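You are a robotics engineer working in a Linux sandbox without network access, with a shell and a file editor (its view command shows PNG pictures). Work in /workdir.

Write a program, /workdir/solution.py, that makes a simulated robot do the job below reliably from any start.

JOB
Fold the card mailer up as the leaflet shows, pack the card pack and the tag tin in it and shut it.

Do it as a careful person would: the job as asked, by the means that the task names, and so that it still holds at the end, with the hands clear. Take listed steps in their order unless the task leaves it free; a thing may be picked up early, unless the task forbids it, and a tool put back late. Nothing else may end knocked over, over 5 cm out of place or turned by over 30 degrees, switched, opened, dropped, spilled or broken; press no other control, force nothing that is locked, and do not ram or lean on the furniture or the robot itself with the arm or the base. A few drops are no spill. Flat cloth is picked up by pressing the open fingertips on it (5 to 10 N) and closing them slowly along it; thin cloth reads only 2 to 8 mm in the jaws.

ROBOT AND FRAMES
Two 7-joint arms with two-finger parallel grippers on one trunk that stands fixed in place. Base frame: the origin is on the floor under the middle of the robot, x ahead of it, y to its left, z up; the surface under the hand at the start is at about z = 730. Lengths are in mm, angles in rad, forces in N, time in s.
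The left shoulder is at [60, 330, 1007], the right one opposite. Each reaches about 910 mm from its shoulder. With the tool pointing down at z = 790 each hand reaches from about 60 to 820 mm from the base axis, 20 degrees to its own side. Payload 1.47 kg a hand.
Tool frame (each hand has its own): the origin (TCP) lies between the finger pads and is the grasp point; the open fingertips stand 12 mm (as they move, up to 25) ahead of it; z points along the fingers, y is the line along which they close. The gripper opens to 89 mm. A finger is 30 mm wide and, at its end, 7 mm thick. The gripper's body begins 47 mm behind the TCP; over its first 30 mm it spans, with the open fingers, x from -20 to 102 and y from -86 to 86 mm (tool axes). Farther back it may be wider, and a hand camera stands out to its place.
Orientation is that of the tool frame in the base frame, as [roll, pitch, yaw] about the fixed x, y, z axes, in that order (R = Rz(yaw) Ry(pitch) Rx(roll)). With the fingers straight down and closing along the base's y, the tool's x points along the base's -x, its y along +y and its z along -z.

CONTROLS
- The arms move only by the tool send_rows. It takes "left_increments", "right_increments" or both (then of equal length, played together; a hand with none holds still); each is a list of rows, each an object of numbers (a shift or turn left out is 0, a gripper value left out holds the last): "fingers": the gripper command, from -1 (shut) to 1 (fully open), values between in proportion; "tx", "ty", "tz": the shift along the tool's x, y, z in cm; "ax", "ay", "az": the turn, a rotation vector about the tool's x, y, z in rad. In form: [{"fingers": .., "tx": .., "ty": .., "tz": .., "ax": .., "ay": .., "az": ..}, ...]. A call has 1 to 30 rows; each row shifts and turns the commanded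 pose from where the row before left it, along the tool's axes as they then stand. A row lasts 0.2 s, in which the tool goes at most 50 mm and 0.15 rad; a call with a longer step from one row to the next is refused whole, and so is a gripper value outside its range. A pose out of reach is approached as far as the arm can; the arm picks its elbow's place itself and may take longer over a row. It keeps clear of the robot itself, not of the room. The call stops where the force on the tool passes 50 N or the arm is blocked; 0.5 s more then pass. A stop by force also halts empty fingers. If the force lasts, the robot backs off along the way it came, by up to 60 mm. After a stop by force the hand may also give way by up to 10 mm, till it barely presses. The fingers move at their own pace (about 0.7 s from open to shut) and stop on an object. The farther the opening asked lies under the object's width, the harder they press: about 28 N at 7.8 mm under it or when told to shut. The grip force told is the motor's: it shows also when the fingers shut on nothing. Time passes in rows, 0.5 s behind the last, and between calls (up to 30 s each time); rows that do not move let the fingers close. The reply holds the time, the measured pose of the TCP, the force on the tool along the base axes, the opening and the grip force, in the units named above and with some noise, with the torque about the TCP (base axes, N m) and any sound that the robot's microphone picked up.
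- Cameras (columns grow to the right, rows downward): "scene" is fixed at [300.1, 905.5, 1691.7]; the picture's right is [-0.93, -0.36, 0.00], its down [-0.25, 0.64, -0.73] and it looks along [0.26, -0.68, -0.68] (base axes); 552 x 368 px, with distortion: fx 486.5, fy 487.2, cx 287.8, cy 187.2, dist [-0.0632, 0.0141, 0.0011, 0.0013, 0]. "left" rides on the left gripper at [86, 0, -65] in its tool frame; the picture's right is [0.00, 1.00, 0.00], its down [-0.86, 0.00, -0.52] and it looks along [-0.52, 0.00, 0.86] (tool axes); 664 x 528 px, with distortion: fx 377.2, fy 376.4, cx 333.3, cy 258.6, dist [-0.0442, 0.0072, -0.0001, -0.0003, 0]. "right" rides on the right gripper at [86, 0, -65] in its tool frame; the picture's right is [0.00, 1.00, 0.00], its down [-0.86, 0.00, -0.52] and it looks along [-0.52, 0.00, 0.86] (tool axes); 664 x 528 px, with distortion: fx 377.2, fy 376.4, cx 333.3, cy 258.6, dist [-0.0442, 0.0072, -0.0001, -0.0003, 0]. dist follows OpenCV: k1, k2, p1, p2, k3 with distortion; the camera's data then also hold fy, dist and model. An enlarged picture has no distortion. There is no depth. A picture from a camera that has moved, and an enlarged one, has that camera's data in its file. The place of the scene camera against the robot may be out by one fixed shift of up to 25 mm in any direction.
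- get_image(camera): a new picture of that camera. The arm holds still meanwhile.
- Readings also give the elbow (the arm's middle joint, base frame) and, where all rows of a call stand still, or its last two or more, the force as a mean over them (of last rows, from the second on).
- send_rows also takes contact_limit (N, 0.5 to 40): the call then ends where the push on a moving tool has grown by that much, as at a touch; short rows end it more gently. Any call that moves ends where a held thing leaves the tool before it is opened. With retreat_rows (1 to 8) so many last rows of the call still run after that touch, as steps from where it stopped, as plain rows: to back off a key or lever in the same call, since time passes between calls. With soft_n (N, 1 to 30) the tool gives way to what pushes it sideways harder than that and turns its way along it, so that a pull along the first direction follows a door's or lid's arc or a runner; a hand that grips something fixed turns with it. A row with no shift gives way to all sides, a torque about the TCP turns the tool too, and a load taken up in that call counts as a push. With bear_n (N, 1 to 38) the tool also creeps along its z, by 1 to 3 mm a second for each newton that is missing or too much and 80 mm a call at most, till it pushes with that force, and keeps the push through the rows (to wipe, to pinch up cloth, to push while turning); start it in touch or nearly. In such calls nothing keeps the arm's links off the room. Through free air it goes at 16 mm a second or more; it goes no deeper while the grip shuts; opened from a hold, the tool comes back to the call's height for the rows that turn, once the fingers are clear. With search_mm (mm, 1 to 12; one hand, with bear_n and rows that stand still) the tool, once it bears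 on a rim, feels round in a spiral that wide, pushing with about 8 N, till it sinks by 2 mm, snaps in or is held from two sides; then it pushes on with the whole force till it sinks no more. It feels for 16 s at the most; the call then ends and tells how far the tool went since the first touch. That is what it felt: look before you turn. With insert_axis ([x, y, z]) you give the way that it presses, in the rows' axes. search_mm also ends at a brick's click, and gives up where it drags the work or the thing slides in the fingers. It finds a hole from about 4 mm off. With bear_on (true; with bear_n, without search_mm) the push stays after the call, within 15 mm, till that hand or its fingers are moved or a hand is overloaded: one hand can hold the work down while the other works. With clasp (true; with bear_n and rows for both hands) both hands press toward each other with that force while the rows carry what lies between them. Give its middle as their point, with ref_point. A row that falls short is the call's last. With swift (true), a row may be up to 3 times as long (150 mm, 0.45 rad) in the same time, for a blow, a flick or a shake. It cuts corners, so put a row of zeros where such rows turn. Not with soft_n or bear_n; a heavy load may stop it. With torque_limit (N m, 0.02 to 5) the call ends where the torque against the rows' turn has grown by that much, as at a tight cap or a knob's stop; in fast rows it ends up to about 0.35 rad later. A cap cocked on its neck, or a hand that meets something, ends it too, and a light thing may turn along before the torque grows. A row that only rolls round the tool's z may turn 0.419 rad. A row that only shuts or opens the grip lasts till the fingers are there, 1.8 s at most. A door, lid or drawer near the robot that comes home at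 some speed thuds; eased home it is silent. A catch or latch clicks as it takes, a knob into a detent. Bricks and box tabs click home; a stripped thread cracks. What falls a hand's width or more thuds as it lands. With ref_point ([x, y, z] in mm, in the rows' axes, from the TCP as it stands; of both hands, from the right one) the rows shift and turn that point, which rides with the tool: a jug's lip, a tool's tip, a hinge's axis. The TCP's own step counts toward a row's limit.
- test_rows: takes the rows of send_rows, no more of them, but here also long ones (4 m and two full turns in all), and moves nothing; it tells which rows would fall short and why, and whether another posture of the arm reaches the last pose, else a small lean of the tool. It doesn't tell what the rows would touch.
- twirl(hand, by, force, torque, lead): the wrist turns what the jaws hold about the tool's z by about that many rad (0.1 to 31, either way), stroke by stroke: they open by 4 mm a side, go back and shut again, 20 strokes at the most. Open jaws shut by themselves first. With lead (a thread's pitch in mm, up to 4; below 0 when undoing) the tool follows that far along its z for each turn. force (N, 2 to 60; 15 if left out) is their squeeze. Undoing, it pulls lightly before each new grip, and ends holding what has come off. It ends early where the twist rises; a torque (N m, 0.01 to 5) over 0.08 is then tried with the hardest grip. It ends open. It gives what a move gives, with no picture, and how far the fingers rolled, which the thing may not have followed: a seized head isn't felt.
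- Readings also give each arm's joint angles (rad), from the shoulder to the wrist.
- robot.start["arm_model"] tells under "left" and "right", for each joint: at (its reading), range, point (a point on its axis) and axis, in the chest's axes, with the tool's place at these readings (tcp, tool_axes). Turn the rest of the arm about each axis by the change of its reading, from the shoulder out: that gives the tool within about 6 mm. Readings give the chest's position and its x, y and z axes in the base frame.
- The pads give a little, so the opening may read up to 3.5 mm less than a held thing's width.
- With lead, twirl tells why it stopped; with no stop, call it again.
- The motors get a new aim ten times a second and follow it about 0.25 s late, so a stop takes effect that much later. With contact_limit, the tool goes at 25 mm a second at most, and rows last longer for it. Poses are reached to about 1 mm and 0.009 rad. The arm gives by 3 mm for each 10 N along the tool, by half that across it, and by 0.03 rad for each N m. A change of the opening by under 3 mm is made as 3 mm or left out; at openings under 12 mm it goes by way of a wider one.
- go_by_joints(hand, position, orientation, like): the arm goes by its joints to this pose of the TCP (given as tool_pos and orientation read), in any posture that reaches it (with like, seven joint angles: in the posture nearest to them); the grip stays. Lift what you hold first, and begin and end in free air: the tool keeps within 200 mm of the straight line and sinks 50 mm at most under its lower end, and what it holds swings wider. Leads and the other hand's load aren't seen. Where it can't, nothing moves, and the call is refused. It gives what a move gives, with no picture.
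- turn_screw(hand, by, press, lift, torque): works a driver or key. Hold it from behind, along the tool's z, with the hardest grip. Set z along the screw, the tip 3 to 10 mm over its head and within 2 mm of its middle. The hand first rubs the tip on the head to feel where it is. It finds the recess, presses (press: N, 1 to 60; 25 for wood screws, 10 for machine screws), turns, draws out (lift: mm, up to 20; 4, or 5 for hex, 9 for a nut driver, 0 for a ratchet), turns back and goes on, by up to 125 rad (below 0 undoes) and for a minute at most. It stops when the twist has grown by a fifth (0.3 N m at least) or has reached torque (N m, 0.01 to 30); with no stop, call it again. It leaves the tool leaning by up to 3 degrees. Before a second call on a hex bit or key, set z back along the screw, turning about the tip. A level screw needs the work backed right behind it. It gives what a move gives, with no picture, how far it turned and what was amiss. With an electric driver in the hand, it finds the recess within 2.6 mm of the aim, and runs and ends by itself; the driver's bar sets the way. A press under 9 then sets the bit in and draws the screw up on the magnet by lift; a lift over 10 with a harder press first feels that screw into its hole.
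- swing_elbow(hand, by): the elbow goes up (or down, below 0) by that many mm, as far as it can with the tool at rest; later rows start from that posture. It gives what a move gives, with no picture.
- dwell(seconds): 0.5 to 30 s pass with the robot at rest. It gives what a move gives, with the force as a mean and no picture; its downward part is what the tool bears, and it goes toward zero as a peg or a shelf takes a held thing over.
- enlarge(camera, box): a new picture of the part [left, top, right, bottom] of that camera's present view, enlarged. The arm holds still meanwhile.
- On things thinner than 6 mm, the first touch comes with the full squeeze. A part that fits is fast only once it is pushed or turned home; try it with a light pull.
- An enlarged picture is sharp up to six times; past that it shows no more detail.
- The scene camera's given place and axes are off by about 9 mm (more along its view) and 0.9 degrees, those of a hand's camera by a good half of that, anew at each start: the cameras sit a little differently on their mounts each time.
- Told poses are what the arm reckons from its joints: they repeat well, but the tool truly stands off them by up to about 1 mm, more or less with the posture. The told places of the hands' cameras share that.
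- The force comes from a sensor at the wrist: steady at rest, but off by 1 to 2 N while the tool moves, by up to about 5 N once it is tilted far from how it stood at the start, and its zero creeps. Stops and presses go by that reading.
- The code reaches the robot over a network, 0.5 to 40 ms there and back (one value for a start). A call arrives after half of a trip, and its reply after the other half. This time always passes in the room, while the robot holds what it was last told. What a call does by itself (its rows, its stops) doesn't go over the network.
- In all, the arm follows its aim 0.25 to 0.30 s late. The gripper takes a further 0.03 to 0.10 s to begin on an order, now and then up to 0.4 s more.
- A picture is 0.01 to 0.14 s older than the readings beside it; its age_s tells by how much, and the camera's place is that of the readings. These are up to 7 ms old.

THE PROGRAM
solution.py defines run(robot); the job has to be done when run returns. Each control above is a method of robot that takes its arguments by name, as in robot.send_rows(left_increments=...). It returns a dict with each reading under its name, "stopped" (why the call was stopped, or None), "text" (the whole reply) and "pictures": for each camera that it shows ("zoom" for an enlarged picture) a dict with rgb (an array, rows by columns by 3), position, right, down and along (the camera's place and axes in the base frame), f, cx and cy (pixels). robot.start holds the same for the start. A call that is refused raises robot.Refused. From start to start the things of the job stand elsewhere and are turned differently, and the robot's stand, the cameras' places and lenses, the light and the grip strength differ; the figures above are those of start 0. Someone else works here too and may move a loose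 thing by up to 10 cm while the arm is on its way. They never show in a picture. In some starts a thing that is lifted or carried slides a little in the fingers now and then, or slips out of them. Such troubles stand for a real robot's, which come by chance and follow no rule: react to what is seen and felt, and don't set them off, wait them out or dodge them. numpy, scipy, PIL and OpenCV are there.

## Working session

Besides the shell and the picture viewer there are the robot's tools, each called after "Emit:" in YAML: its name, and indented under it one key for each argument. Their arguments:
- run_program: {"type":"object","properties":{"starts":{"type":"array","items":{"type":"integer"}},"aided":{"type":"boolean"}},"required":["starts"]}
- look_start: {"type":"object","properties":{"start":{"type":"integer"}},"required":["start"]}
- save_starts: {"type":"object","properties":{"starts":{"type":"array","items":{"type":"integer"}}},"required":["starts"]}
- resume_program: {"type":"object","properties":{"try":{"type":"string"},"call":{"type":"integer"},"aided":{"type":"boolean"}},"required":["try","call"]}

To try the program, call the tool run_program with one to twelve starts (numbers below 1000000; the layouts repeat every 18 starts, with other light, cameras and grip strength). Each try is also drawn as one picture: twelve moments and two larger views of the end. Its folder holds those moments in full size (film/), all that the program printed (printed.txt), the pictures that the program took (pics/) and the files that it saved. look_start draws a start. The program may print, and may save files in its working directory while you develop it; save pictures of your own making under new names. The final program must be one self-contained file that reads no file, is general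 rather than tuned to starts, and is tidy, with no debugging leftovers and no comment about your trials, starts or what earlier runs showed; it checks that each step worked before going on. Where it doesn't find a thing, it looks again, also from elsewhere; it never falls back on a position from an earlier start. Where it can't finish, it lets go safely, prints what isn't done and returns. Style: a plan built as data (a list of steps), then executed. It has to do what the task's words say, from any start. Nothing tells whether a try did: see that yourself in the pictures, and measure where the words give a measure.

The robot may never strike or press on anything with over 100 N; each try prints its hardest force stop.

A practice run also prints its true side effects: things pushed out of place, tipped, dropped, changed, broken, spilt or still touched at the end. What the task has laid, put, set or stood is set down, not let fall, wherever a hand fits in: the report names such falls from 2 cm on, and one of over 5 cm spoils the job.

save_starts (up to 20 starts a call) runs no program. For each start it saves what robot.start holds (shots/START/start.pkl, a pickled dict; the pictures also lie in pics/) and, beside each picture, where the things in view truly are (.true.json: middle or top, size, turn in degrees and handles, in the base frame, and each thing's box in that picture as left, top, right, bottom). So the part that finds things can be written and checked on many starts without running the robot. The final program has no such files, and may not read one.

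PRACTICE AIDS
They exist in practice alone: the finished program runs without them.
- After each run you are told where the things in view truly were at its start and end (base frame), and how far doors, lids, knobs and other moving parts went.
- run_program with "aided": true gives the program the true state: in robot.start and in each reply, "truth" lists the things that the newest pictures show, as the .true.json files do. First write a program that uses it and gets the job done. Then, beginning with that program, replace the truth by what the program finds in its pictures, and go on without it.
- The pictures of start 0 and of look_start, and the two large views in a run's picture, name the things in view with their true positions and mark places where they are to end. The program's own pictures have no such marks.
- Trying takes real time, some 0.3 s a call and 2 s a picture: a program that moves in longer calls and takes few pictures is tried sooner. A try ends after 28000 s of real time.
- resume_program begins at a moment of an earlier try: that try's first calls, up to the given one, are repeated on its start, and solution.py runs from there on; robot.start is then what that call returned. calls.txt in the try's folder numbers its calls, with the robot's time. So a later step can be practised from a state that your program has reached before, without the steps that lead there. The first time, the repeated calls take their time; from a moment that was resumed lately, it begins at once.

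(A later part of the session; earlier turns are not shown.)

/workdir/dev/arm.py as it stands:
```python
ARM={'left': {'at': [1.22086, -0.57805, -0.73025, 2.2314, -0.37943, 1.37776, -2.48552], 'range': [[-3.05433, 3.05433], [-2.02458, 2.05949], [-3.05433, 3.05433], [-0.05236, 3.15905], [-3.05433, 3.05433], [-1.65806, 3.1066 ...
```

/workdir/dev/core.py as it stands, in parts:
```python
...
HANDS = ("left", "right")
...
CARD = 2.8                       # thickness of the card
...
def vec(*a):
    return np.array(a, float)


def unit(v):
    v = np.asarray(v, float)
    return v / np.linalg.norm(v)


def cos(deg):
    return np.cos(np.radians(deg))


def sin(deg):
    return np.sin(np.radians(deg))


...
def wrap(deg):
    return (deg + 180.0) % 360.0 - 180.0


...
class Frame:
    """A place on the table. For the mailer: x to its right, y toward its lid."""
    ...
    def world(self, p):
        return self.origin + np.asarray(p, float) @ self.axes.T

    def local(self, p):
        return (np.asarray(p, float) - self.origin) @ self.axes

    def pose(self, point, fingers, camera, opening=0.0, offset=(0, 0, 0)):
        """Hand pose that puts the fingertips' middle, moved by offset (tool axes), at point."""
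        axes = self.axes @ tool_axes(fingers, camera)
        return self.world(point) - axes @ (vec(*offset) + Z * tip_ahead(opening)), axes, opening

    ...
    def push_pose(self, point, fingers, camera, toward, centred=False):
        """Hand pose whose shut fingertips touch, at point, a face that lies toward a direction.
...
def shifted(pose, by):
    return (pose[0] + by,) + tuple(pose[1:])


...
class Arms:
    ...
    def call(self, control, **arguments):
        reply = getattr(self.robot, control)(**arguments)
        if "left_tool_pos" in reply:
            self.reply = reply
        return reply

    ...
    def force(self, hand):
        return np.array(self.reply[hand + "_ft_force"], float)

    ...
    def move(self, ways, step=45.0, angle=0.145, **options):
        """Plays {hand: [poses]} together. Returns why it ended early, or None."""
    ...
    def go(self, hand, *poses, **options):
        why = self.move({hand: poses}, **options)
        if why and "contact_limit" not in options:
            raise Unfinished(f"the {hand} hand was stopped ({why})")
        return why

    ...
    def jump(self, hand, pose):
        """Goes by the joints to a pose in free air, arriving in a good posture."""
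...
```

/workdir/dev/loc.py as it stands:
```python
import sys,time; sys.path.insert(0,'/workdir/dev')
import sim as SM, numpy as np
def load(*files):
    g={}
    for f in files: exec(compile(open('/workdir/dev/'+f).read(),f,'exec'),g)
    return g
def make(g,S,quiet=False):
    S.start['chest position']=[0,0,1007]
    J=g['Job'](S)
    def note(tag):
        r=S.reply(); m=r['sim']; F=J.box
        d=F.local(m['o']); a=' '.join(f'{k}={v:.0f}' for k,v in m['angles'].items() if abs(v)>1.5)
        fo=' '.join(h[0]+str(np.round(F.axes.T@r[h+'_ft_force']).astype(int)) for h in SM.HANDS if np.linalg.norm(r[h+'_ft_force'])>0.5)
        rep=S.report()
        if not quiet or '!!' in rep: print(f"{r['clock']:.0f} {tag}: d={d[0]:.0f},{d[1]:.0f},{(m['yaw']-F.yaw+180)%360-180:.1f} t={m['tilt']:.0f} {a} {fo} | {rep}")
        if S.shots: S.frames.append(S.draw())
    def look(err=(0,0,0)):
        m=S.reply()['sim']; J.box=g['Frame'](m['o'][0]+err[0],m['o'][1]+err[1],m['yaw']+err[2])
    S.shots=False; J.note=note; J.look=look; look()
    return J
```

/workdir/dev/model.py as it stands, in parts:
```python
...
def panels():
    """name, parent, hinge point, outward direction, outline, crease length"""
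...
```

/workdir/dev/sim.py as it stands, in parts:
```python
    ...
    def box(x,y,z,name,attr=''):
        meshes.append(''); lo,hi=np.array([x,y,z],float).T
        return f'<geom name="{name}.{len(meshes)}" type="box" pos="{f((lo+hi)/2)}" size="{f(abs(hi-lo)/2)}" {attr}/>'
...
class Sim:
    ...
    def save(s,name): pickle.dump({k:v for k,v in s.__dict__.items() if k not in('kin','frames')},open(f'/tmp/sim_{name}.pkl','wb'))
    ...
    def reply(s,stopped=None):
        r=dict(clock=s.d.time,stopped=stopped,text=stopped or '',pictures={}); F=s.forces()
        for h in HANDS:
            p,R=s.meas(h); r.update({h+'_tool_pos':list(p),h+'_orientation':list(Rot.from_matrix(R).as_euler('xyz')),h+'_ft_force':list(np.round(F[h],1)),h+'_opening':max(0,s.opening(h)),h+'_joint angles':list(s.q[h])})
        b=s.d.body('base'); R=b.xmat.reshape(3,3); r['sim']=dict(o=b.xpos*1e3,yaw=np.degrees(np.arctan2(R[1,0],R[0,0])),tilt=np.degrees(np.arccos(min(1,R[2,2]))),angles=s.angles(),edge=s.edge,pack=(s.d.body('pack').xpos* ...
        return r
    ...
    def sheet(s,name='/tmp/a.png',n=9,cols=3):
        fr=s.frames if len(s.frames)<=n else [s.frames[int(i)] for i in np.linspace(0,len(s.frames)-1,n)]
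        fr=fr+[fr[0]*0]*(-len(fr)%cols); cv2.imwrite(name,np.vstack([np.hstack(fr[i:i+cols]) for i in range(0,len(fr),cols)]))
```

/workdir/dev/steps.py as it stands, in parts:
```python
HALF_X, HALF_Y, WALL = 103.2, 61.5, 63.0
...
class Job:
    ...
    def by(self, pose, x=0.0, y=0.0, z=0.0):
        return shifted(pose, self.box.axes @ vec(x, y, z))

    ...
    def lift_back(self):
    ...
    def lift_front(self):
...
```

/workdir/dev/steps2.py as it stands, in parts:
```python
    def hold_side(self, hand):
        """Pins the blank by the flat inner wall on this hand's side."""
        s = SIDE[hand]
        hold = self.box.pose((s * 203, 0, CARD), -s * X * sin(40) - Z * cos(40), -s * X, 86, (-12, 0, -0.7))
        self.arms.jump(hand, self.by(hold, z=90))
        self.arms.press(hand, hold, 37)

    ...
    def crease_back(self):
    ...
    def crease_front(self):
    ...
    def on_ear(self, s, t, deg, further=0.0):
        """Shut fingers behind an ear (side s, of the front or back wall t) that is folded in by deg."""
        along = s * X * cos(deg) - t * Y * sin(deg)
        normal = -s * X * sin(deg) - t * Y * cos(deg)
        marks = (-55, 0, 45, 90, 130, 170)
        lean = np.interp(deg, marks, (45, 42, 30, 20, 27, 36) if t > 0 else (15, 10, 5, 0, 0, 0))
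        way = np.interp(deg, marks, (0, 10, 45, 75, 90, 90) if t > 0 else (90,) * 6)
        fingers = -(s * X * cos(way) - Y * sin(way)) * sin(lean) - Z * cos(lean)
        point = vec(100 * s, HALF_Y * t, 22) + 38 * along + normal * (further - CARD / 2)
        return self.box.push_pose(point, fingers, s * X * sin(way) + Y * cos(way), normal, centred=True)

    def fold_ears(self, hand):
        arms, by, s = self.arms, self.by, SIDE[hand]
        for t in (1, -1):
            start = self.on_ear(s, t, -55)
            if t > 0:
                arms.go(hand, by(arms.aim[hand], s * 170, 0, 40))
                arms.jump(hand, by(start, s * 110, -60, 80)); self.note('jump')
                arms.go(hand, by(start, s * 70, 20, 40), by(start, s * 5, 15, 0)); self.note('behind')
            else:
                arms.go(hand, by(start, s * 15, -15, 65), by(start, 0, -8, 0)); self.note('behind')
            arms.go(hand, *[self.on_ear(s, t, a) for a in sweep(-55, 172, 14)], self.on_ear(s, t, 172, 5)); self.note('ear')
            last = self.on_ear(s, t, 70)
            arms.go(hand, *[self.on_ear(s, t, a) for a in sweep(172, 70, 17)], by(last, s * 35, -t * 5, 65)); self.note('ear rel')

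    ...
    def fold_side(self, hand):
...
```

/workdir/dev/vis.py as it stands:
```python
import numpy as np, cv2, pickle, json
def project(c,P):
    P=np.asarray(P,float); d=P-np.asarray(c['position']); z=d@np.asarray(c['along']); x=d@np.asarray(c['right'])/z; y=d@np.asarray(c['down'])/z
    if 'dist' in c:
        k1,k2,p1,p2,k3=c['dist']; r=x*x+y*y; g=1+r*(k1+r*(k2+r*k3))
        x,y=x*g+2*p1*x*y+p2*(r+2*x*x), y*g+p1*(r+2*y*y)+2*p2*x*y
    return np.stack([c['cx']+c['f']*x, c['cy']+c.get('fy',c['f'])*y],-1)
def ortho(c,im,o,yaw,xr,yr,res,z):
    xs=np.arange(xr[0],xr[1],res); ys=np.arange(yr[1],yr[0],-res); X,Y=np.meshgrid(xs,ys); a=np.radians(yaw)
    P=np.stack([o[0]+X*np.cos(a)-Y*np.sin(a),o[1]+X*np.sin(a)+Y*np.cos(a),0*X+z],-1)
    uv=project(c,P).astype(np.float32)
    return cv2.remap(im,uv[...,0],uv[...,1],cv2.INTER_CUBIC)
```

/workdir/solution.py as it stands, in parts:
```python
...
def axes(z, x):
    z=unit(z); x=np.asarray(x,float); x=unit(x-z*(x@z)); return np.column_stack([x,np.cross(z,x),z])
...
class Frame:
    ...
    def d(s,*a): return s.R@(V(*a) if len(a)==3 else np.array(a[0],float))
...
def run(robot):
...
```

View /tmp/a.png

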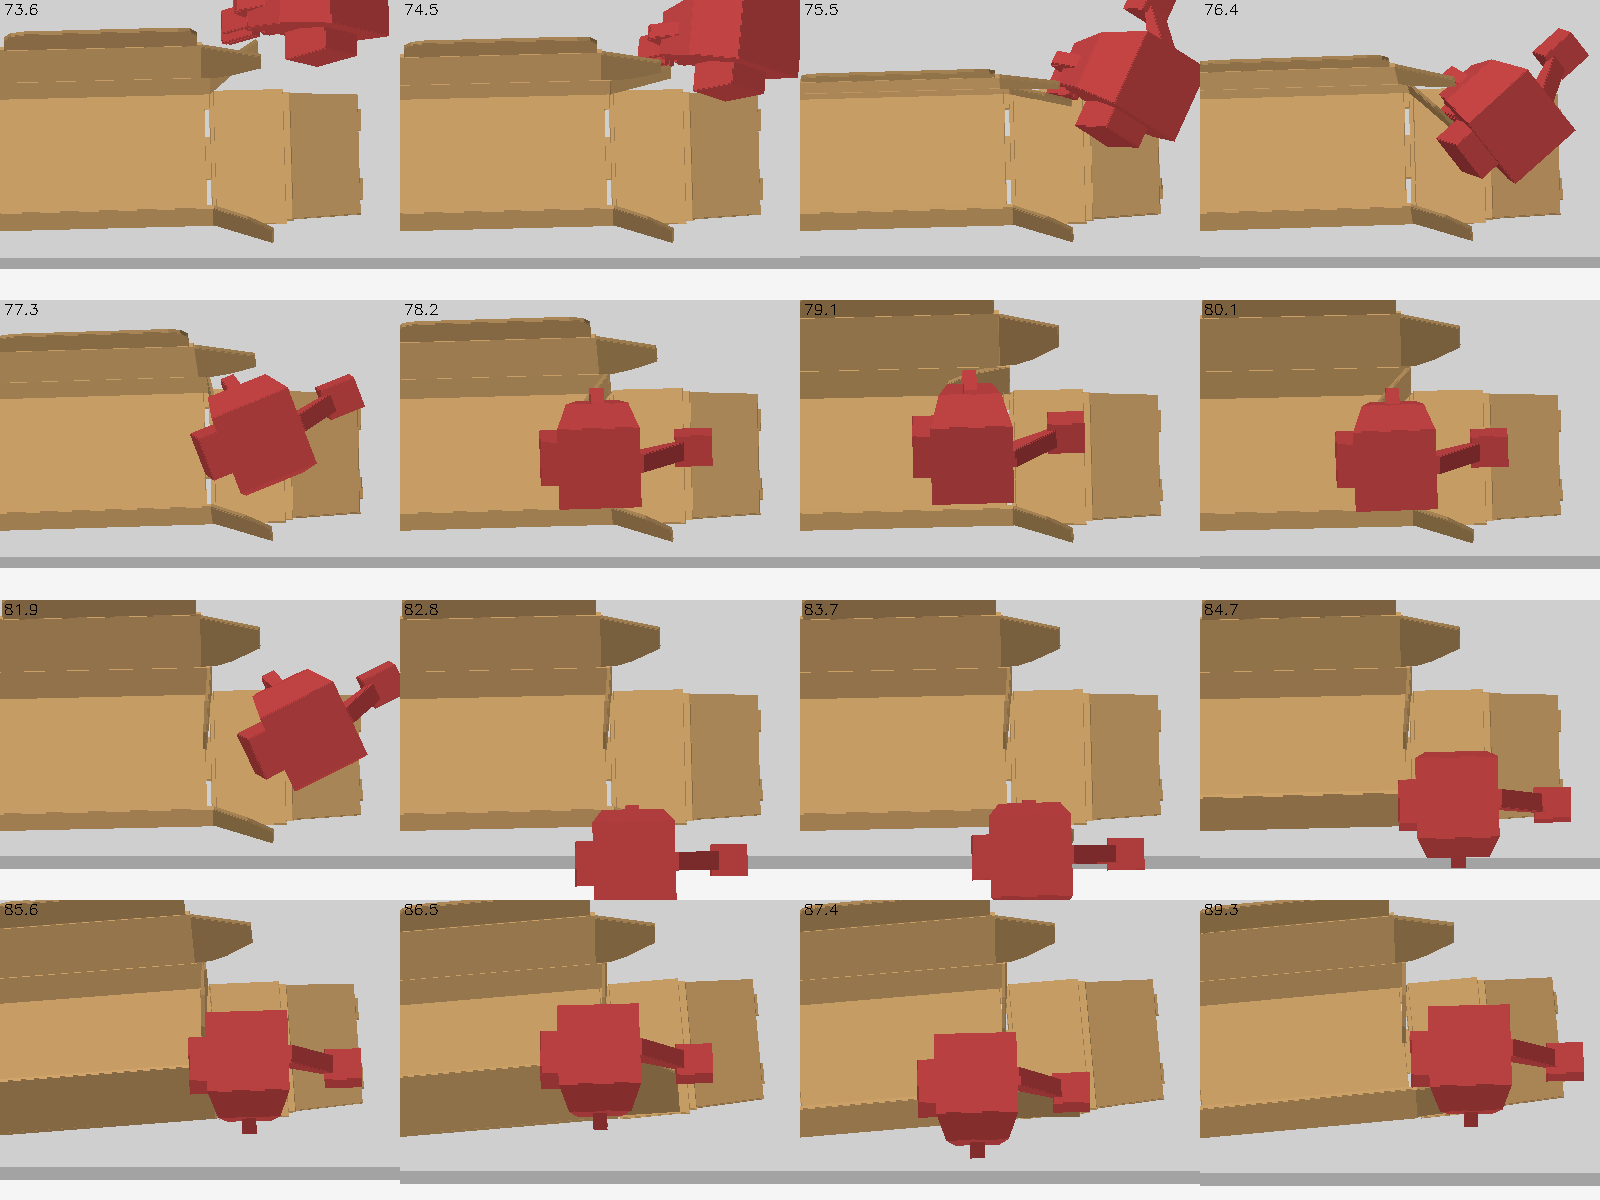

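```bash
cd /workdir; python3 - <<'E'
s=open('dev/steps2.py').read()
a=s.index("        marks = (-55"); b=s.index("    def fold_ears")
s=s[:a]+'''        marks = (-55, 0, 45, 90, 130, 170)
        if t > 0:
            lean = np.interp(deg, marks, (48, 45, 34, 22, 30, 38))
            way = np.interp(deg, marks, (0, 10, 45, 75, 90, 90))
            camera = s * X * sin(way) + Y * cos(way)
        else:
            lean = np.interp(deg, marks, (12, 12, 12, 12, 18, 24))
            way = 90 - np.clip(deg, 0, 180)
            camera = Y * cos(np.clip(deg, 0, 90)) - s * X * sin(np.clip(deg, 0, 90))
        fingers = -(s * X * cos(way) - Y * sin(way)) * sin(lean) - Z * cos(lean)
        point = vec(100 * s, HALF_Y * t, 13) + np.interp(deg, (90, 170), (44, 38)) * along + normal * (further - CARD / 2)
        return self.box.push_pose(point, fingers, camera, normal, centred=True)

'''+s[b:]
s=s.replace("arms.go(hand, by(start, s * 15, -15, 65), by(start, 0, -8, 0))","arms.go(hand, by(start, s * 15, -15, 70), by(start, 0, -8, 0))").replace("by(last, s * 35, -t * 5, 65)","by(last, s * 35, -t * 5, 75)")
open('dev/steps2.py','w').write(s)
E
cat dev/steps1.py dev/steps2.py > dev/steps.py
cat > /tmp/t2.py <<'E'
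from loc import *
g=load('core.py','steps.py')
S=SM.Sim(o=(460,0),edge=375); S.load('B2')
J=make(g,S); J.arms.reply=S.reply(); J.arms.aim={h:S.cmd[h]+(S.w[h],) for h in SM.HANDS}
J.fold_ears('right'); S.save('E1')
J.arms.go('left',J.by(J.arms.aim['left'],z=60)); J.look(); J.hold_side('right'); J.note('held'); J.fold_ears('left');J.arms.go('right',J.by(J.arms.aim['right'],z=60)); S.save('E2')
S.view=(20,25,1.0,(60,0,50)); S.shots=True
try: J.look(); J.fold_side('right'); S.save('S1'); J.look(); J.fold_side('left'); S.save('S2')
except Exception as x: print(repr(x)); J.note('x')
S.sheet(n=12,cols=4)
E
dev/r /tmp/t2.py| grep -v -E "^[0-9]+ (behind|jump|held)[^!]*$" | sed -E 's/[LR]_pad>.inner:3[0-9]+//; s/[lr]\[[ 0-9-]+ 3[0-9]\]//; s/rwing=[0-9] //'
```

```text
72 jump: d=0,-0,0.0 t=0 front=90 back=91 rfear=-19 rbear=-40 lfear=-19 lbear=-40  |  !! r.J4=3
79 ear: d=-1,-2,-0.5 t=0 front=89 back=83 rfear=-19 rbear=175 lfear=-19 lbear=-40  r[ 1 -1  0] |  R_plate>rbear:2 R_knuckle>front:17 !! r.J5=4
82 ear rel: d=-1,-2,-0.5 t=0 front=88 back=83 rfear=-19 rbear=98 lfear=-19 lbear=-40  | R_plate>rbear:1  !! r.J5=4
84 behind: d=-1,-2,-0.5 t=0 front=88 back=83 rfear=-19 rbear=98 lfear=-19 lbear=-40  |  !! r.J5=7 r.J4=8
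90 ear: d=-1,-1,-0.2 t=0 front=80 back=89 rfear=170 rbear=98 lfear=-19 lbear=-40  r[1 1 1] |  R_plate>rfear:2 R_pad>rfear:2 R_knuckle>rbear:2 R_bar>rfear:2 !! r.jump=-61 r.J4=8 r.lid=-11 r.J7=-1 r.J6=1
92 ear rel: d=-1,-1,-0.2 t=0 front=81 back=88 rfear=95 rbear=88 lfear=-19 lbear=-40  | R_bar>rfear:2  R_plate>rfear:1 R_knuckle>rbear:2 !! r.jump=-62 r.J6=1 r.lid=-9 r.J7=-1
101 held: d=-2,1,1.1 t=0 front=81 back=88 rfear=95 rbear=88 lfear=-19 lbear=-40  |  R_body>rwing:1 R_pad>rinner:33 !! l.J7=6 r.J7=1 r.J4=8
103 jump: d=-2,1,1.1 t=0 front=81 back=88 rfear=95 rbear=88 lfear=-19 lbear=-40  |  !! l.J7=6
111 ear: d=-2,0,1.4 t=0 front=82 back=83 rfear=95 rbear=89 lfear=-19 lbear=174 l[-1 -1  0]  |  L_plate>lbear:2 !! l.J4=8 l.J5=2
113 ear rel: d=-2,0,1.4 t=0 front=82 back=83 rfear=95 rbear=89 lfear=-19 lbear=97  | L_plate>lbear:1  !! l.J5=2
115 behind: d=-2,0,1.4 t=0 front=82 back=83 rfear=94 rbear=89 lfear=-19 lbear=97  |  !! l.J5=4 l.J4=8
121 ear: d=-2,2,1.0 t=0 front=78 back=92 rfear=94 rbear=89 lfear=172 lbear=97 l[-1  1  0]  |  L_plate>lfear:2 L_pad>lfear:2 L_knuckle>lbear:6 L_body>lid:1 L_bar>lfear:2 !! l.jump=-62 l.J4=8 l.lid=-9 l.J7=-1 l.J6=2
124 ear rel: d=-2,2,1.0 t=0 front=80 back=89 rfear=94 rbear=89 lfear=96 lbear=87  | L_plate>lfear:1 L_bar>lfear:1  L_knuckle>lbear:1 !! l.jump=-62 l.J6=2 l.lid=-9 l.J7=-1
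131 jumps: d=7,7,-4.7 t=0 front=81 back=88 rfear=94 rbear=89 lfear=96 lbear=87  |  !! r.J7=6 l.J7=-0 l.J4=6
134 pinched: d=2,0,-0.0 t=0 front=90 back=88 rfear=94 rbear=89 lfear=96 lbear=87  | L_pad>front:51 !! l.J4=6
135 tilted: d=1,-0,0.0 t=7 front=86 back=88 rfear=94 rbear=89 lfear=96 lbear=88 louter=2  | L_pad>front:51 !! l.J4=6
136 under: d=1,-0,-0.0 t=7 front=86 back=88 rfear=94 rbear=89 lfear=96 lbear=88 louter=2  | L_pad>front:51
137 down: d=2,0,0.1 t=0 front=90 back=88 rfear=94 rbear=89 router=9 rtop=5 rinner=4 lfear=96 lbear=88 l[0 0 8] r[ 0  0 -1] | L_pad>front:52 R_bar>rinner:1 !! l.J4=6
139 up: d=2,-0,-0.1 t=1 front=91 back=88 rfear=94 rbear=89 router=86 rtop=7 rinner=6 lfear=96 lbear=88 l[0 0 7] r[2 1 0] | L_pad>front:52 R_bar>rinner:2 R_plate>rinner:2 !! r.J4=5
142 half: d=1,1,0.5 t=0 front=90 back=88 rfear=94 rbear=90 router=91 rtop=78 rinner=14 lfear=96 lbear=88 l[0 1 7] r[2 0 3] | L_pad>front:52 R_plate>rinner:4 R_pad>rinner:4 !! r.jump=-9 r.J4=5
144 160: d=1,0,0.1 t=0 front=90 back=88 rfear=93 rbear=91 router=90 rtop=96 rinner=63 lfear=96 lbear=88 l[-1  0  6] r[1 3 5] | L_pad>front:52 R_pad>rinner:4 R_pad>router:11 !! r.J4=7
145 180: d=2,-0,-0.2 t=0 front=90 back=88 rfear=91 rbear=90 router=89 rtop=78 rinner=95 lfear=95 lbear=88 l[-1 -1  6] r[-1  7 15] | L_pad>front:52 R_pad>router:18 R_pad>rinner:19 !! r.J4=7
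146 squeezed: d=1,-1,-0.2 t=0 front=90 back=88 rfear=90 rbear=90 router=90 rtop=92 rinner=88 lfear=95 lbear=88 l[-2 -1  6] r[ 4  5 11] | L_pad>front:52 R_pad>router:47 R_pad>rinner:45 !! r.J4=7
147 out: d=1,-1,-0.2 t=0 front=90 back=88 rfear=90 rbear=90 router=89 rtop=89 rinner=90 lfear=95 lbear=88 l[-2 -1  6] | L_pad>front:52 R_pad>router:29 R_pad>rinner:24 !! r.J4=5
149 free: d=2,-0,0.0 t=0 front=90 back=88 rfear=90 rbear=90 router=89 rtop=89 rinner=90 lfear=95 lbear=88  | L_pad>front:51 !! l.J4=6
155 jumps: d=-0,0,0.0 t=0 front=90 back=88 rfear=89 rbear=89 router=89 rtop=88 rinner=90 lfear=95 lbear=88  |  !! r.J4=5 l.J4=5
157 pinched: d=0,-0,0.0 t=0 front=90 back=88 rfear=89 rbear=89 router=89 rtop=88 rinner=91 lfear=95 lbear=88  | R_pad>front:51 !! l.J4=7 r.J4=6
158 tilted: d=2,-0,0.1 t=9 front=90 back=88 rfear=89 rbear=89 router=89 rtop=88 rinner=91 lfear=95 lbear=88  | R_pad>front:51 !! r.J4=7 r.J7=7
159 under: d=2,-0,0.1 t=9 front=90 back=88 rfear=89 rbear=89 router=89 rtop=88 rinner=91 lfear=95 lbear=88  | R_pad>front:51 !! l.J4=7
160 down: d=-0,0,-0.0 t=0 front=90 back=88 rfear=89 rbear=89 router=89 rtop=88 rinner=91 lfear=95 lbear=88 louter=9 ltop=4 linner=4 l[ 0  0 -1] r[0 0 7] | R_pad>front:52 L_bar>linner:1 !! r.J4=7
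163 up: d=-0,-0,0.3 t=0 front=90 back=88 rfear=89 rbear=89 router=89 rtop=88 rinner=91 lfear=95 lbear=89 louter=85 ltop=7 linner=7 l[-2  0  0] r[0 0 7] | R_pad>front:52 L_bar>linner:2 L_plate>linner:2 !! l.J4=5
165 half: d=1,1,-0.6 t=0 front=90 back=88 rfear=89 rbear=89 router=89 rtop=88 rinner=91 lfear=95 lbear=90 louter=91 ltop=78 linner=14 l[-2 -1  3] r[1 1 6] | R_pad>front:52 L_plate>linner:4 L_pad>linner:4 !! l.jump=-17 l.J4=5
167 160: d=0,-0,0.0 t=0 front=90 back=88 rfear=89 rbear=89 router=89 rtop=88 rinner=91 lfear=92 lbear=91 louter=89 ltop=95 linner=65 l[1 2 3] r[1 0 6] | R_pad>front:51 L_pad>linner:4 L_pad>louter:4 !! l.J4=7
169 180: d=-0,-1,0.3 t=0 front=90 back=88 rfear=89 rbear=89 router=89 rtop=88 rinner=91 lfear=90 lbear=90 louter=89 ltop=78 linner=96 l[ 5  6 12] r[ 0 -1  6] | R_pad>front:51 L_pad>louter:15 L_pad>linner:20 !! l.J4=7
169 squeezed: d=-0,-1,0.4 t=0 front=90 back=88 rfear=89 rbear=89 router=89 rtop=88 rinner=91 lfear=89 lbear=89 louter=90 ltop=80 linner=101 l[-2  5 11] r[ 1 -1  6] | R_pad>front:51 L_pad>louter:49  L_pad>ltop:49 !! l.J4=7
171 out: d=-0,-1,0.3 t=0 front=90 back=88 rfear=89 rbear=89 router=89 rtop=88 rinner=91 lfear=89 lbear=89 louter=89 ltop=75 linner=102 r[ 0 -1  5] | R_pad>front:51 L_pad>louter:28 L_pad>linner:27 !! l.J4=5
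173 free: d=0,-0,-0.0 t=0 front=90 back=88 rfear=89 rbear=89 router=89 rtop=88 rinner=91 lfear=89 lbear=89 louter=89 ltop=75 linner=102  | R_pad>front:51 !! r.J4=6
```

```bash
cd /workdir; python3 - <<'E'
s=open('dev/steps2.py').read()
s=s.replace("(48, 45, 34, 22, 30, 38)","(48, 45, 34, 20, 28, 37)").replace("(12, 12, 12, 12, 18, 24)","(12, 12, 12, 10, 10, 11)")
s=s.replace("point = vec(100 * s, HALF_Y * t, 13) +","point = vec(100 * s, HALF_Y * t, np.interp(deg, (45, 90), (13, 26 if t > 0 else 15))) +")
s=s.replace('''                arms.go(hand, by(start, s * 15, -15, 70), by(start, 0, -8, 0))''','''                arms.go(hand, by(arms.aim[hand], s * 30, -40, 10))
                arms.jump(hand, by(start, s * 15, -15, 85))
                arms.go(hand, by(start, 0, -8, 0))''')
open('dev/steps2.py','w').write(s)
E
cat > dev/steps0.py <<'E'

    def drag(self, goal):
        """One stroke: both hands press on the flat blank and slide it toward the goal."""
        arms, now = self.arms, self.box
        spin = wrap(goal.yaw - now.yaw)
        part = min(1.0, 45 / max(abs(spin), 1e-6))
        way = [Frame(*(now.origin + t * (goal.origin - now.origin))[:2], now.yaw + t * spin) for t in np.linspace(0, part, 7)]
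        pairs = [((-175, 0), (175, 0)), ((-125, -85), (60, 170)), ((125, -85), (-60, 170)), ((0, -85), (0, 215))]
        pair = max(([vec(*p, CARD) for p in pair] for pair in pairs), key=lambda p: abs(way[3].axes[1] @ unit(p[1] - p[0])))
        spots = dict(zip(HANDS, sorted(pair, key=lambda p: -way[3].world(p)[1])))
        camera = way[3].axes.T @ X
        poses = {h: [f.pose(spots[h], -Z, camera, 50) for f in way] for h in HANDS}
        for h in HANDS:
            arms.jump(h, shifted(poses[h][0], 70 * Z))
        arms.move({h: [shifted(poses[h][0], 8 * Z)] for h in HANDS})
        arms.move({h: [shifted(poses[h][0], -3 * Z)] for h in HANDS}, step=4); self.note('pressed')
        arms.move({h: [shifted(p, -3 * Z) for p in poses[h]] for h in HANDS}, step=15, angle=0.07); self.note('dragged')
        arms.move({h: [shifted(poses[h][-1], z * Z) for z in (3, 60)] for h in HANDS})
E
cat > dev/real.py <<'E'


def dev_job(robot):
    import os
    robot.start.setdefault('arm_model', ARM); robot.start.setdefault('chest position', [0, 0, 1007])
    J = Job(robot); n = [0]; T = {}; call = J.arms.call
    def upd(r): T.update({t['name'].replace('card mailer ', ''): t for t in r.get('truth', [])})
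    def counted(c, **a):
        r = call(c, **a); n[0] += 1; upd(r)
        if r['stopped'] and 'as much as' not in r['stopped']: print('STOP', r['stopped'][:120])
        return r
    J.arms.call = counted; upd(robot.start); J.T = T
    def true_box():
        m = T['card mailer']; return Frame(m['centre'][0], m['centre'][1], m['yaw'])
    def note(tag):
        if tag in ('jump', 'jumps'): return
        m = T['card mailer']; d = J.box.local(m['centre']); r = J.arms.reply
        a = {''.join(w[0] for w in k.split()): t['now'] for k, t in T.items() if 'now' in t}
        ch = ' '.join(f'{k}={v:.0f}' for k, v in sorted(a.items()) if abs(v - note.a.get(k, 0)) > 1.5)
        note.a.update({k: v for k, v in a.items() if abs(v - note.a.get(k, 0)) > 1.5})
        fo = ' '.join(h[0] + ','.join(f'{v:.0f}' for v in J.box.axes.T @ J.arms.force(h)) for h in HANDS if np.linalg.norm(J.arms.force(h)) > 2.5)
        lim = ' '.join(f'{h[0]}J{i + 1}!' for h in HANDS for i, (q, g) in enumerate(zip(r[h + '_joint angles'], ARM[h]['range'])) if min(q - g[0], g[1] - q) < 0.2)
        print(f"{n[0]} {tag} d={d[0]:.0f},{d[1]:.0f},{wrap(m['yaw'] - J.box.yaw):.0f}" + (f" t{m['tilt']}" if m['tilt'] else ''), ch, fo, lim)
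    note.a = {}
    def look(): J.box = true_box()
    def pic(name, cam, box=None):
        import pickle
        r = counted('enlarge', camera=cam, box=[int(v) for v in box]) if box is not None else counted('get_image', camera=cam)
        p = r['pictures']['zoom' if box is not None else cam]
        cv2.imwrite(name + '.png', p['rgb'][:, :, ::-1])
        pickle.dump(({k: v for k, v in p.items() if k != 'rgb'}, {k: v for k, v in J.arms.reply.items() if k not in ('pictures', 'text', 'arm_model')}, dict(T)), open(name + '.pkl', 'wb'))
    J.note, J.true_box, J.pic = note, true_box, pic
    if not hasattr(J, 'look'): J.look = look
    look()
    return J
E
cat > dev/mk <<'E'
#!/bin/bash
cd /workdir/dev; cat steps1.py steps2.py steps0.py $(ls steps3.py 2>/dev/null) > steps.py
{ cat core.py steps.py arm.py real.py; echo; echo 'def run(robot):'; echo '    J = dev_job(robot); A = J.arms; by = J.by'; echo '    try:'; sed 's/^/        /'; echo '    except Unfinished as x: print("UNFINISHED", x); J.note("x")'; } > ../solution.py; python3 -m py_compile ../solution.py
E
chmod +x dev/mk; dev/mk <<'E'
goal = Frame(395, 30, -90)
for k in range(2):
    J.drag(goal); J.look(); print(J.box.origin, J.box.yaw)
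J.lift_back(); J.lift_front()
A.go('left', J.by(A.aim['left'], y=70), step=15); J.note('pushed')
A.go('left', by(A.aim['left'], z=40)); J.look(); J.hold_side('left'); J.note('held')
A.go('right', by(A.aim['right'], 120, 100, 20))
J.crease_back(); J.front_x = -35; J.crease_front(); J.look(); J.fold_ears('right')
E
head -c 600 dev/arm.py
```

```text
ARM={'left': {'at': [1.22086, -0.57805, -0.73025, 2.2314, -0.37943, 1.37776, -2.48552], 'range': [[-3.05433, 3.05433], [-2.02458, 2.05949], [-3.05433, 3.05433], [-0.05236, 3.15905], [-3.05433, 3.05433], [-1.65806, 3.10669], [-3.05433, 3.05433]], 'point': [[60.0, 330.0, 0.0], [60.0, 330.0, 0.0], [5.1, 480.4, 245.4], [49.2, 461.6, 266.8], [344.5, 271.5, 271.4], [344.5, 271.5, 271.4], [404.6, 225.2, 174.4]], 'axis': [[0.0, 0.0, -1.0], [0.9394, 0.3428, 0.0], [0.1873, -0.5132, -0.8376], [0.5083, 0.7803, -0.3645], [-0.7787, 0.5972, 0.1926], [0.6084, 0.7936, -0.001], [0.0013, 0.0003, 1.0]], 'slides':
```

Emit:
run_program:
  starts: [3]
  aided: true

```text
start 3: the program ran to its end; ended at 60 s after 33 calls; force stops 1, the hardest at 50 N; side effects: mailer is still touched; picture: runs/018_start3/film.png
truly, at the start (base frame, mm): card mailer middle [460.0, 53.0, 731.0], turned -94.0 degrees; card pack middle [536.0, 424.0, 739.0], turned -73.0 degrees; card mailer inside top [464.0, 53.0, 733.0], turned -94.0 degrees; tag tin middle [560.0, -211.0, 739.0], turned -87.0 degrees; card mailer left front ear middle [378.0, 187.0, 731.0], turned to -0.0 degrees (shut 90.0, open 0.0); card mailer left wall top middle [473.0, 222.0, 731.0], turned to 0.0 degrees (shut 90.0, open 0.0); card mailer left outer wall middle [470.0, 187.0, 731.0], turned to 0.0 degrees (shut 90.0, open 0.0); card mailer left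 inner wall middle [475.0, 256.0, 731.0], turned to 0.0 degrees (shut 90.0, open 0.0); card mailer right wall top middle [447.0, -117.0, 731.0], turned to 0.0 degrees (shut 90.0, open 0.0); card mailer right outer wall middle [449.0, -82.0, 731.0], turned to 0.0 degrees (shut 90.0, open 0.0); card mailer right back ear middle [541.0, -81.0, 731.0], turned to 0.0 degrees (shut 90.0, open 0.0); card mailer right inner wall middle [444.0, -151.0, 731.0], turned to 0.0 degrees (shut 90.0, open 0.0); card mailer right front ear middle [359.0, -67.0, 731.0], turned to -0.0 degrees (shut 90.0, open 0.0); card mailer left back ear middle [561.0, 173.0, 731.0], turned to 0.0 degrees (shut 90.0, open 0.0); card mailer front wall middle [367.0, 60.0, 731.0], turned to 0.0 degrees (shut 90.0, open 0.0); card mailer right lid wing middle [636.0, -76.0, 731.0], turned to 0.0 degrees (shut 90.0, open 0.0)
truly, at the end (base frame, mm): card mailer middle [410.0, 41.0, 731.0], turned -87.0 degrees; card pack middle [536.0, 424.0, 739.0], turned -73.0 degrees; card mailer inside top [414.0, 42.0, 733.0], turned -87.0 degrees; tag tin middle [560.0, -211.0, 739.0], turned -87.0 degrees; card mailer back wall middle [503.0, 47.0, 732.0], turned to 0.0 degrees (shut 90.0, open 0.0); card mailer front wall middle [322.0, 36.0, 748.0], turned to 30.8 degrees (shut 90.0, open 0.0); card mailer left outer wall middle [403.0, 176.0, 732.0], turned to 0.2 degrees (shut 90.0, open 0.0); card mailer right outer wall middle [418.0, -93.0, 732.0], turned to 0.0 degrees (shut 90.0, open 0.0); card mailer left back ear middle [495.0, 174.0, 732.0], turned to 0.0 degrees (shut 90.0, open 0.0); card mailer right back ear middle [509.0, -80.0, 732.0], turned to 0.1 degrees (shut 90.0, open 0.0); card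 mailer right front ear middle [331.0, -91.0, 747.0], turned to 0.1 degrees (shut 90.0, open 0.0); card mailer left front ear middle [316.0, 164.0, 747.0], turned to 0.9 degrees (shut 90.0, open 0.0); card mailer left wall top middle [401.0, 211.0, 732.0], turned to -0.0 degrees (shut 90.0, open 0.0); card mailer right wall top middle [420.0, -128.0, 732.0], turned to 0.0 degrees (shut 90.0, open 0.0); card mailer lid middle [595.0, 52.0, 732.0], turned to -0.0 degrees (shut 90.0, open 0.0); card mailer left inner wall middle [399.0, 245.0, 732.0], turned to 0.0 degrees (shut 90.0, open 0.0)
truly, parts that move: card mailer left front ear turns from 90 (shut) to 0 (open) degrees: -0 at the start, -0 to 0.9 on the way, 0.9 at the end; card mailer left wall top turns from 90 (shut) to 0 (open) degrees: 0 at the start, 0 to 0 on the way, -0 at the end; card mailer left outer wall turns from 90 (shut) to 0 (open) degrees: 0 at the start, 0 to 0.2 on the way, 0.2 at the end; card mailer left inner wall turns from 90 (shut) to 0 (open) degrees: 0 at the start, 0 to 0 on the way, 0 at the end; card mailer right wall top turns from 90 (shut) to 0 (open) degrees: 0 at the start, 0 to 0.1 on the way, 0 at the end; card mailer right outer wall turns from 90 (shut) to 0 (open) degrees: 0 at the start, -0.1 to 0 on the way, 0 at the end; card mailer right back ear turns from 90 (shut) to 0 (open) degrees: 0 at the start, 0 to 0.1 on the way, 0.1 at the end; card mailer right inner wall turns from 90 (shut) to 0 (open) degrees: 0 at the start, -0.1 to 0 on the way, -0 at the end
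4 pressed d=0,0,0  l-1,-3,6 r1,-2,7 
5 dragged d=14,-37,2  l-1,3,5 r-1,2,6 
[422.  42. 730.] -92.0
10 pressed d=0,0,0  l-0,-1,6 r1,-3,7 
11 dragged d=7,-18,1  l-1,2,6 r-1,2,5 
[404.  36. 730.] -91.0
16 seesaw d=0,-1,0 t2 fw=-4 l-3,-4,14 
17 under d=-6,2,3 t2  l-3,-3,13 r3,2,-0 
19 released d=-8,2,4 fw=-1  
22 held d=-7,2,4  l-8,-7,26 
23 A1 d=-7,3,4  l-7,-6,26 
24 A1 rel d=-7,3,4  l-7,-6,26 
28 held d=-7,3,4  l-5,-9,26 
30 beside d=-7,3,4  l-5,-9,25 
31 B1 d=-6,6,4 fw=66 l-3,-3,22 r-1,-4,-1 
32 B1 rel d=-6,6,4 fw=31 l-3,-3,22 
STOP stopped in row 2 (left hand): the force on the tool passed its limit at 50 N (the readings are from after the stop); the
UNFINISHED the left hand was stopped (stopped in row 2 (left hand): the force on the tool passed its limit at 50 N (the readings are from after the stop); the commanded pose is now the measured one)
33 x d=-5,6,4
```

View /workdir/runs/018_start3/film.png

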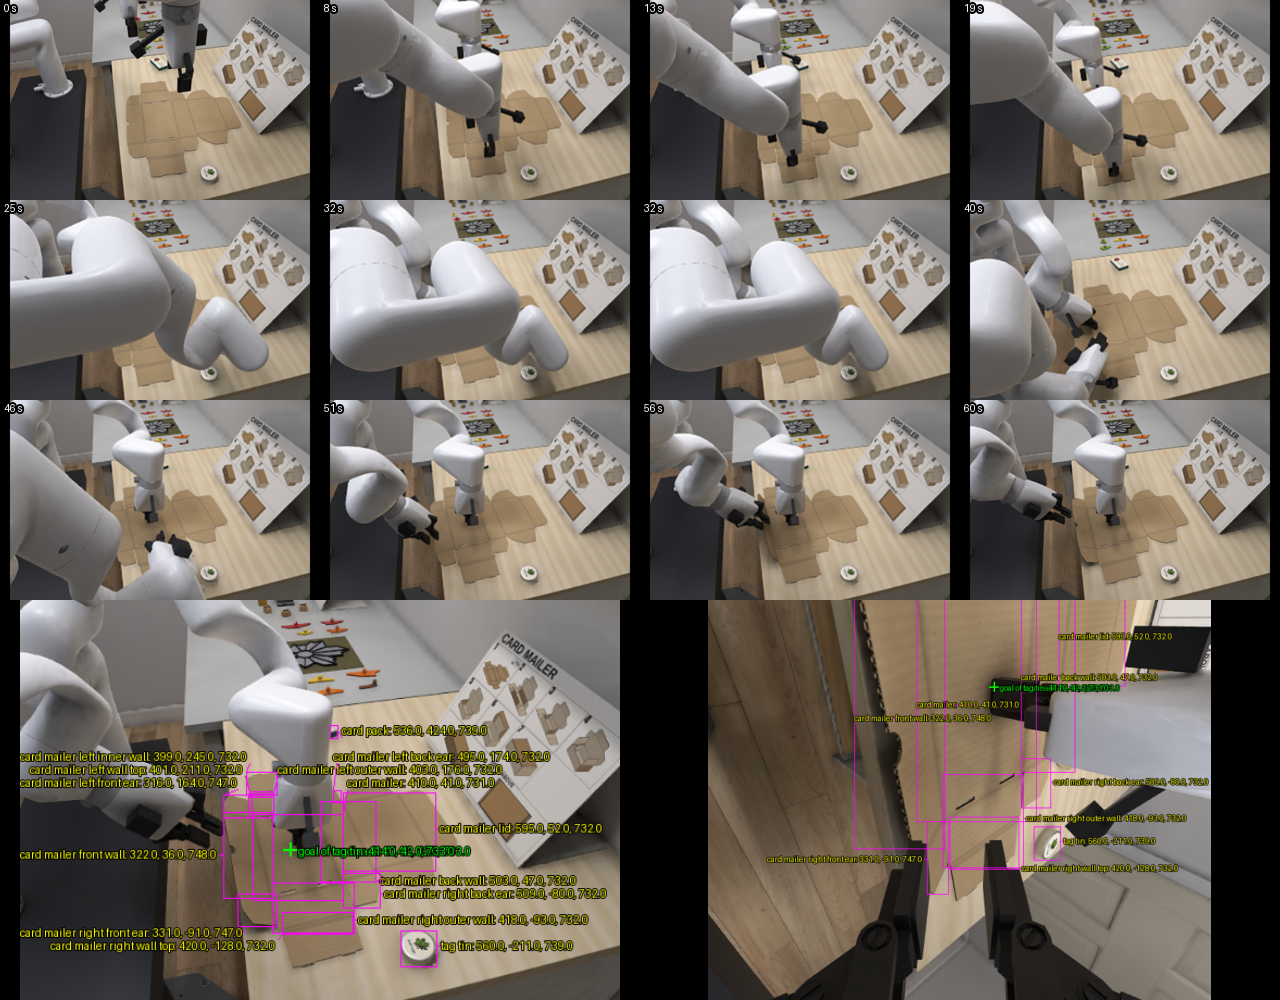

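```bash
cd /workdir; python3 - <<'E'
import cv2,numpy as np
ims=[cv2.resize(cv2.imread(f'shots/{k}/pics/000_{c}.png'),(332,264),interpolation=cv2.INTER_AREA) for k in (0,1,2,3,5,6,8,10,12,14) for c in('left','right')]
cv2.imwrite('/tmp/a.png',np.vstack([np.hstack(ims[i:i+4]) for i in range(0,20,4)]))
import pickle
s=pickle.load(open('shots/3/start.pkl','rb')); print({k:(v if k!='rgb' else v.shape) for k,v in s['pictures']['left'].items()})
for k in range(18):
    s=pickle.load(open(f'shots/{k}/start.pkl','rb')); print(k,np.round(s['left_tool_pos']),np.round(s['right_tool_pos']),s['chest position'],end=' | ' if k%2==0 else '\n')
E
```

```text
{'position': array([ 318.3,  225.5, 1096.3]), 'right': array([-3.1e-03,  1.0e+00,  6.0e-04]), 'down': array([0.8563, 0.0023, 0.5165]), 'along': array([ 0.5165,  0.0021, -0.8563]), 'f': 377.2, 'cx': 333.3, 'cy': 258.6, 'fy': 376.4, 'dist': array([-0.0442,  0.0072, -0.0001, -0.0003,  0.    ]), 'model': 'radial', 'age_s': 0.04, 'rgb': (528, 664, 3)}
0 [ 427.  178. 1036.] [ 437. -153. 1044.] [-0.1, -0.1, 1007.2] | 1 [ 420.  195. 1054.] [ 428. -178. 1052.] [0.0, 0.1, 1007.1]
2 [ 420.  195. 1059.] [ 441. -142. 1025.] [-0.0, -0.0, 1006.8] | 3 [ 404.  225. 1032.] [ 485. -102. 1044.] [0.0, 0.0, 1006.9]
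4 [ 439.  236. 1060.] [ 449. -110. 1034.] [-0.0, 0.1, 1006.8] | 5 [523. 747. 973.] [ 570. -300.  993.] [0.0, 0.1, 1007.0]
6 [ 385.  258. 1073.] [ 380.  -94. 1072.] [0.0, -0.1, 1007.2] | 7 [ 499.  429. 1046.] [ 449. -113. 1008.] [-0.1, 0.0, 1007.0]
8 [ 444.  130. 1040.] [ 406. -222. 1071.] [0.1, -0.1, 1007.0] | 9 [462. 248. 985.] [ 452. -100.  994.] [0.2, 0.1, 1007.1]
10 [517. 115. 967.] [ 427. -178. 1023.] [0.0, -0.1, 1007.0] | 11 [343. 614. 985.] [ 424. -186. 1043.] [-0.1, 0.1, 1007.1]
12 [ 458.  658. 1009.] [ 413. -208. 1033.] [0.1, 0.1, 1007.1] | 13 [555. 334. 996.] [ 443. -137. 1027.] [-0.1, -0.0, 1007.1]
14 [441. 302. 986.] [ 447. -120. 1009.] [0.0, 0.0, 1007.0] | 15 [476. 285. 997.] [ 471. -643. 1018.] [-0.2, -0.2, 1007.1]
16 [ 449.  290. 1027.] [ 479. -632.  984.] [0.1, 0.0, 1007.0] | 17 [ 395.  242. 1072.] [ 380.  -96. 1072.] [0.0, -0.1, 1007.1]
```

View /tmp/a.png

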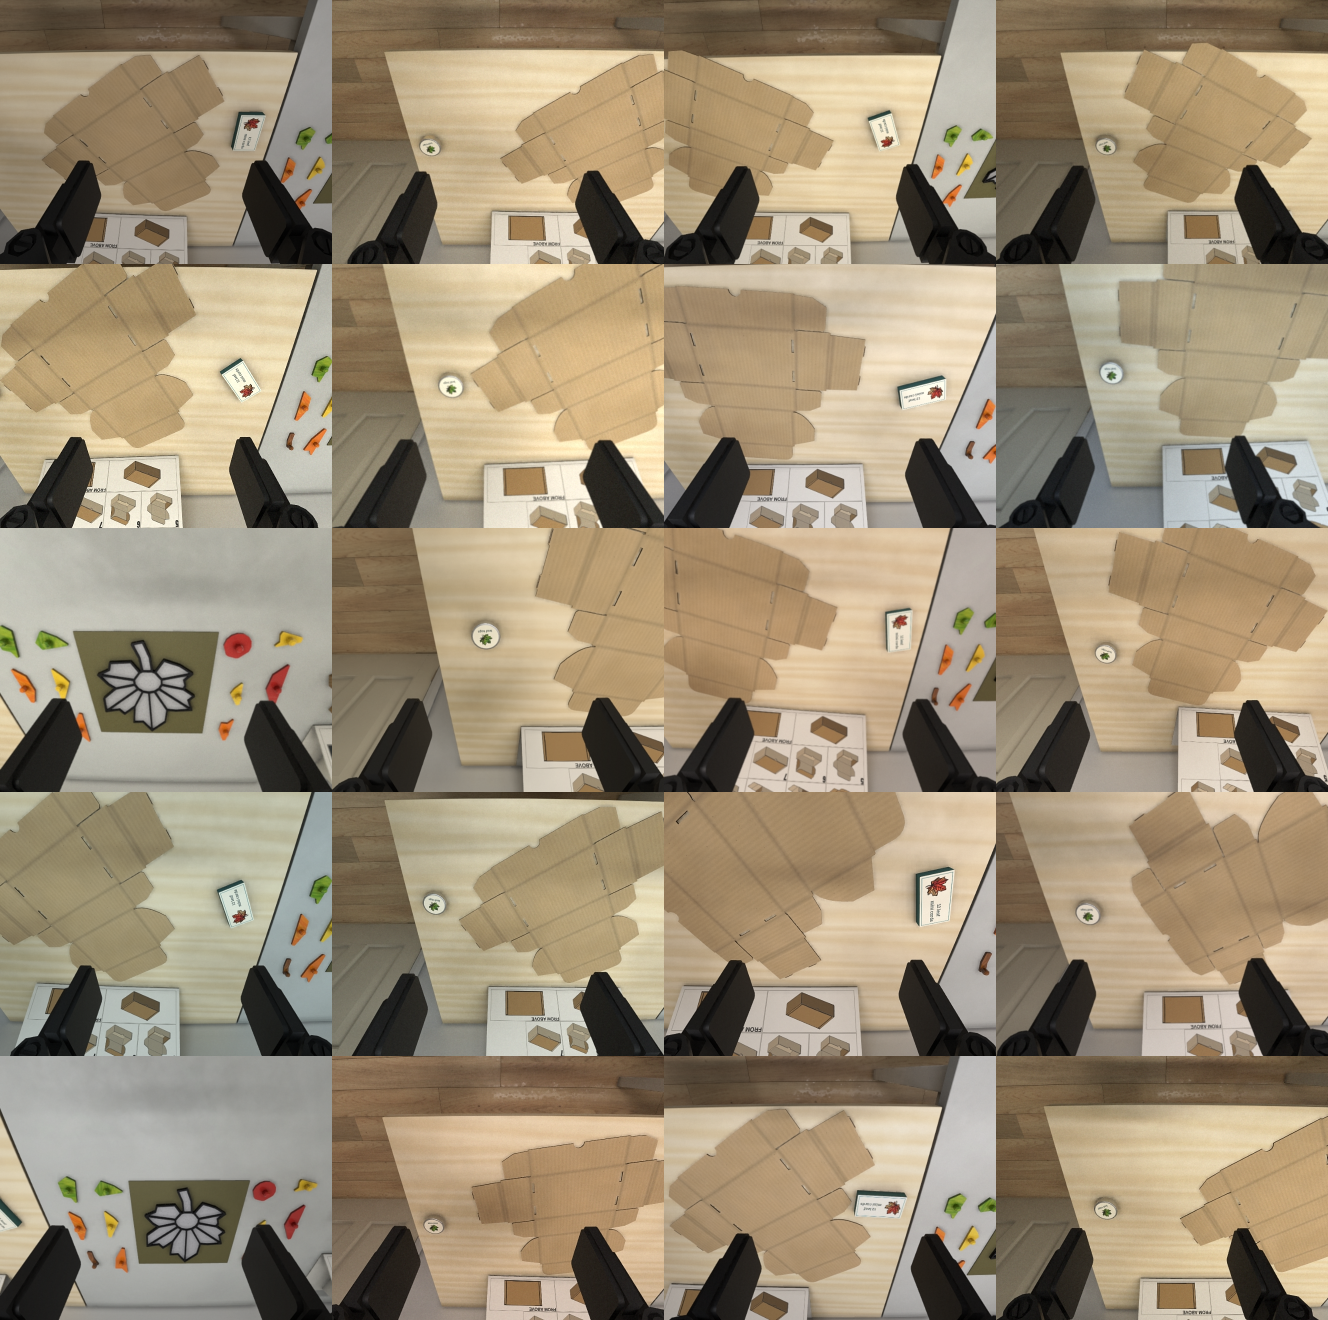

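```bash
cd /workdir; ls runs/01[1-6]*/pics runs/00[5-9]*/pics 2>/dev/null | tr '\n' ' ' | cut -c1-900; python3 - <<'E'
import cv2,numpy as np,pickle,json,sys
sys.path.insert(0,'/workdir/dev')
from vis import *
s=pickle.load(open('shots/2/start.pkl','rb')); c=s['pictures']['left']
o=ortho(c,c['rgb'][:,:,::-1],(453,27),-59,(-260,260),(-150,320),0.5,732.8)
from model import panels
for p in panels():
    pts=np.array([((x+260)/0.5,(320-y)/0.5) for x,y in p[4]]); cv2.polylines(o,[np.round(pts*4).astype(np.int32)],True,(255,0,0),1,cv2.LINE_AA,2)
cv2.imwrite('/tmp/a.png',o)
E
```

```text
runs/005_start3/pics: 000_left.json 000_left.png 000_right.json 000_right.png 000_scene.json 000_scene.png 031_zoom.json 031_zoom.png 036_zoom.json 036_zoom.png  runs/006_start3/pics: 000_left.json 000_left.png 000_right.json 000_right.png 000_scene.json 000_scene.png  runs/007_start3/pics: 000_left.json 000_left.png 000_right.json 000_right.png 000_scene.json 000_scene.png 015_zoom.json 015_zoom.png  runs/008_start3/pics: 000_left.json 000_left.png 000_right.json 000_right.png 000_scene.json 000_scene.png 020_zoom.json 020_zoom.png  runs/009_start3/pics: 000_left.json 000_left.png 000_right.json 000_right.png 000_scene.json 000_scene.png 015_zoom.json 015_zoom.png  runs/011_start3/pics: 020_scene.json 020_scene.png 021_zoom.json 021_zoom.png  runs/013_start3/pics: 079_scene.json 079_scene.png 080_zoom.json 080_zoom.png  runs/014_start3/pics: 069_scene.json 069_scene.png 070_zoom.json 07
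```

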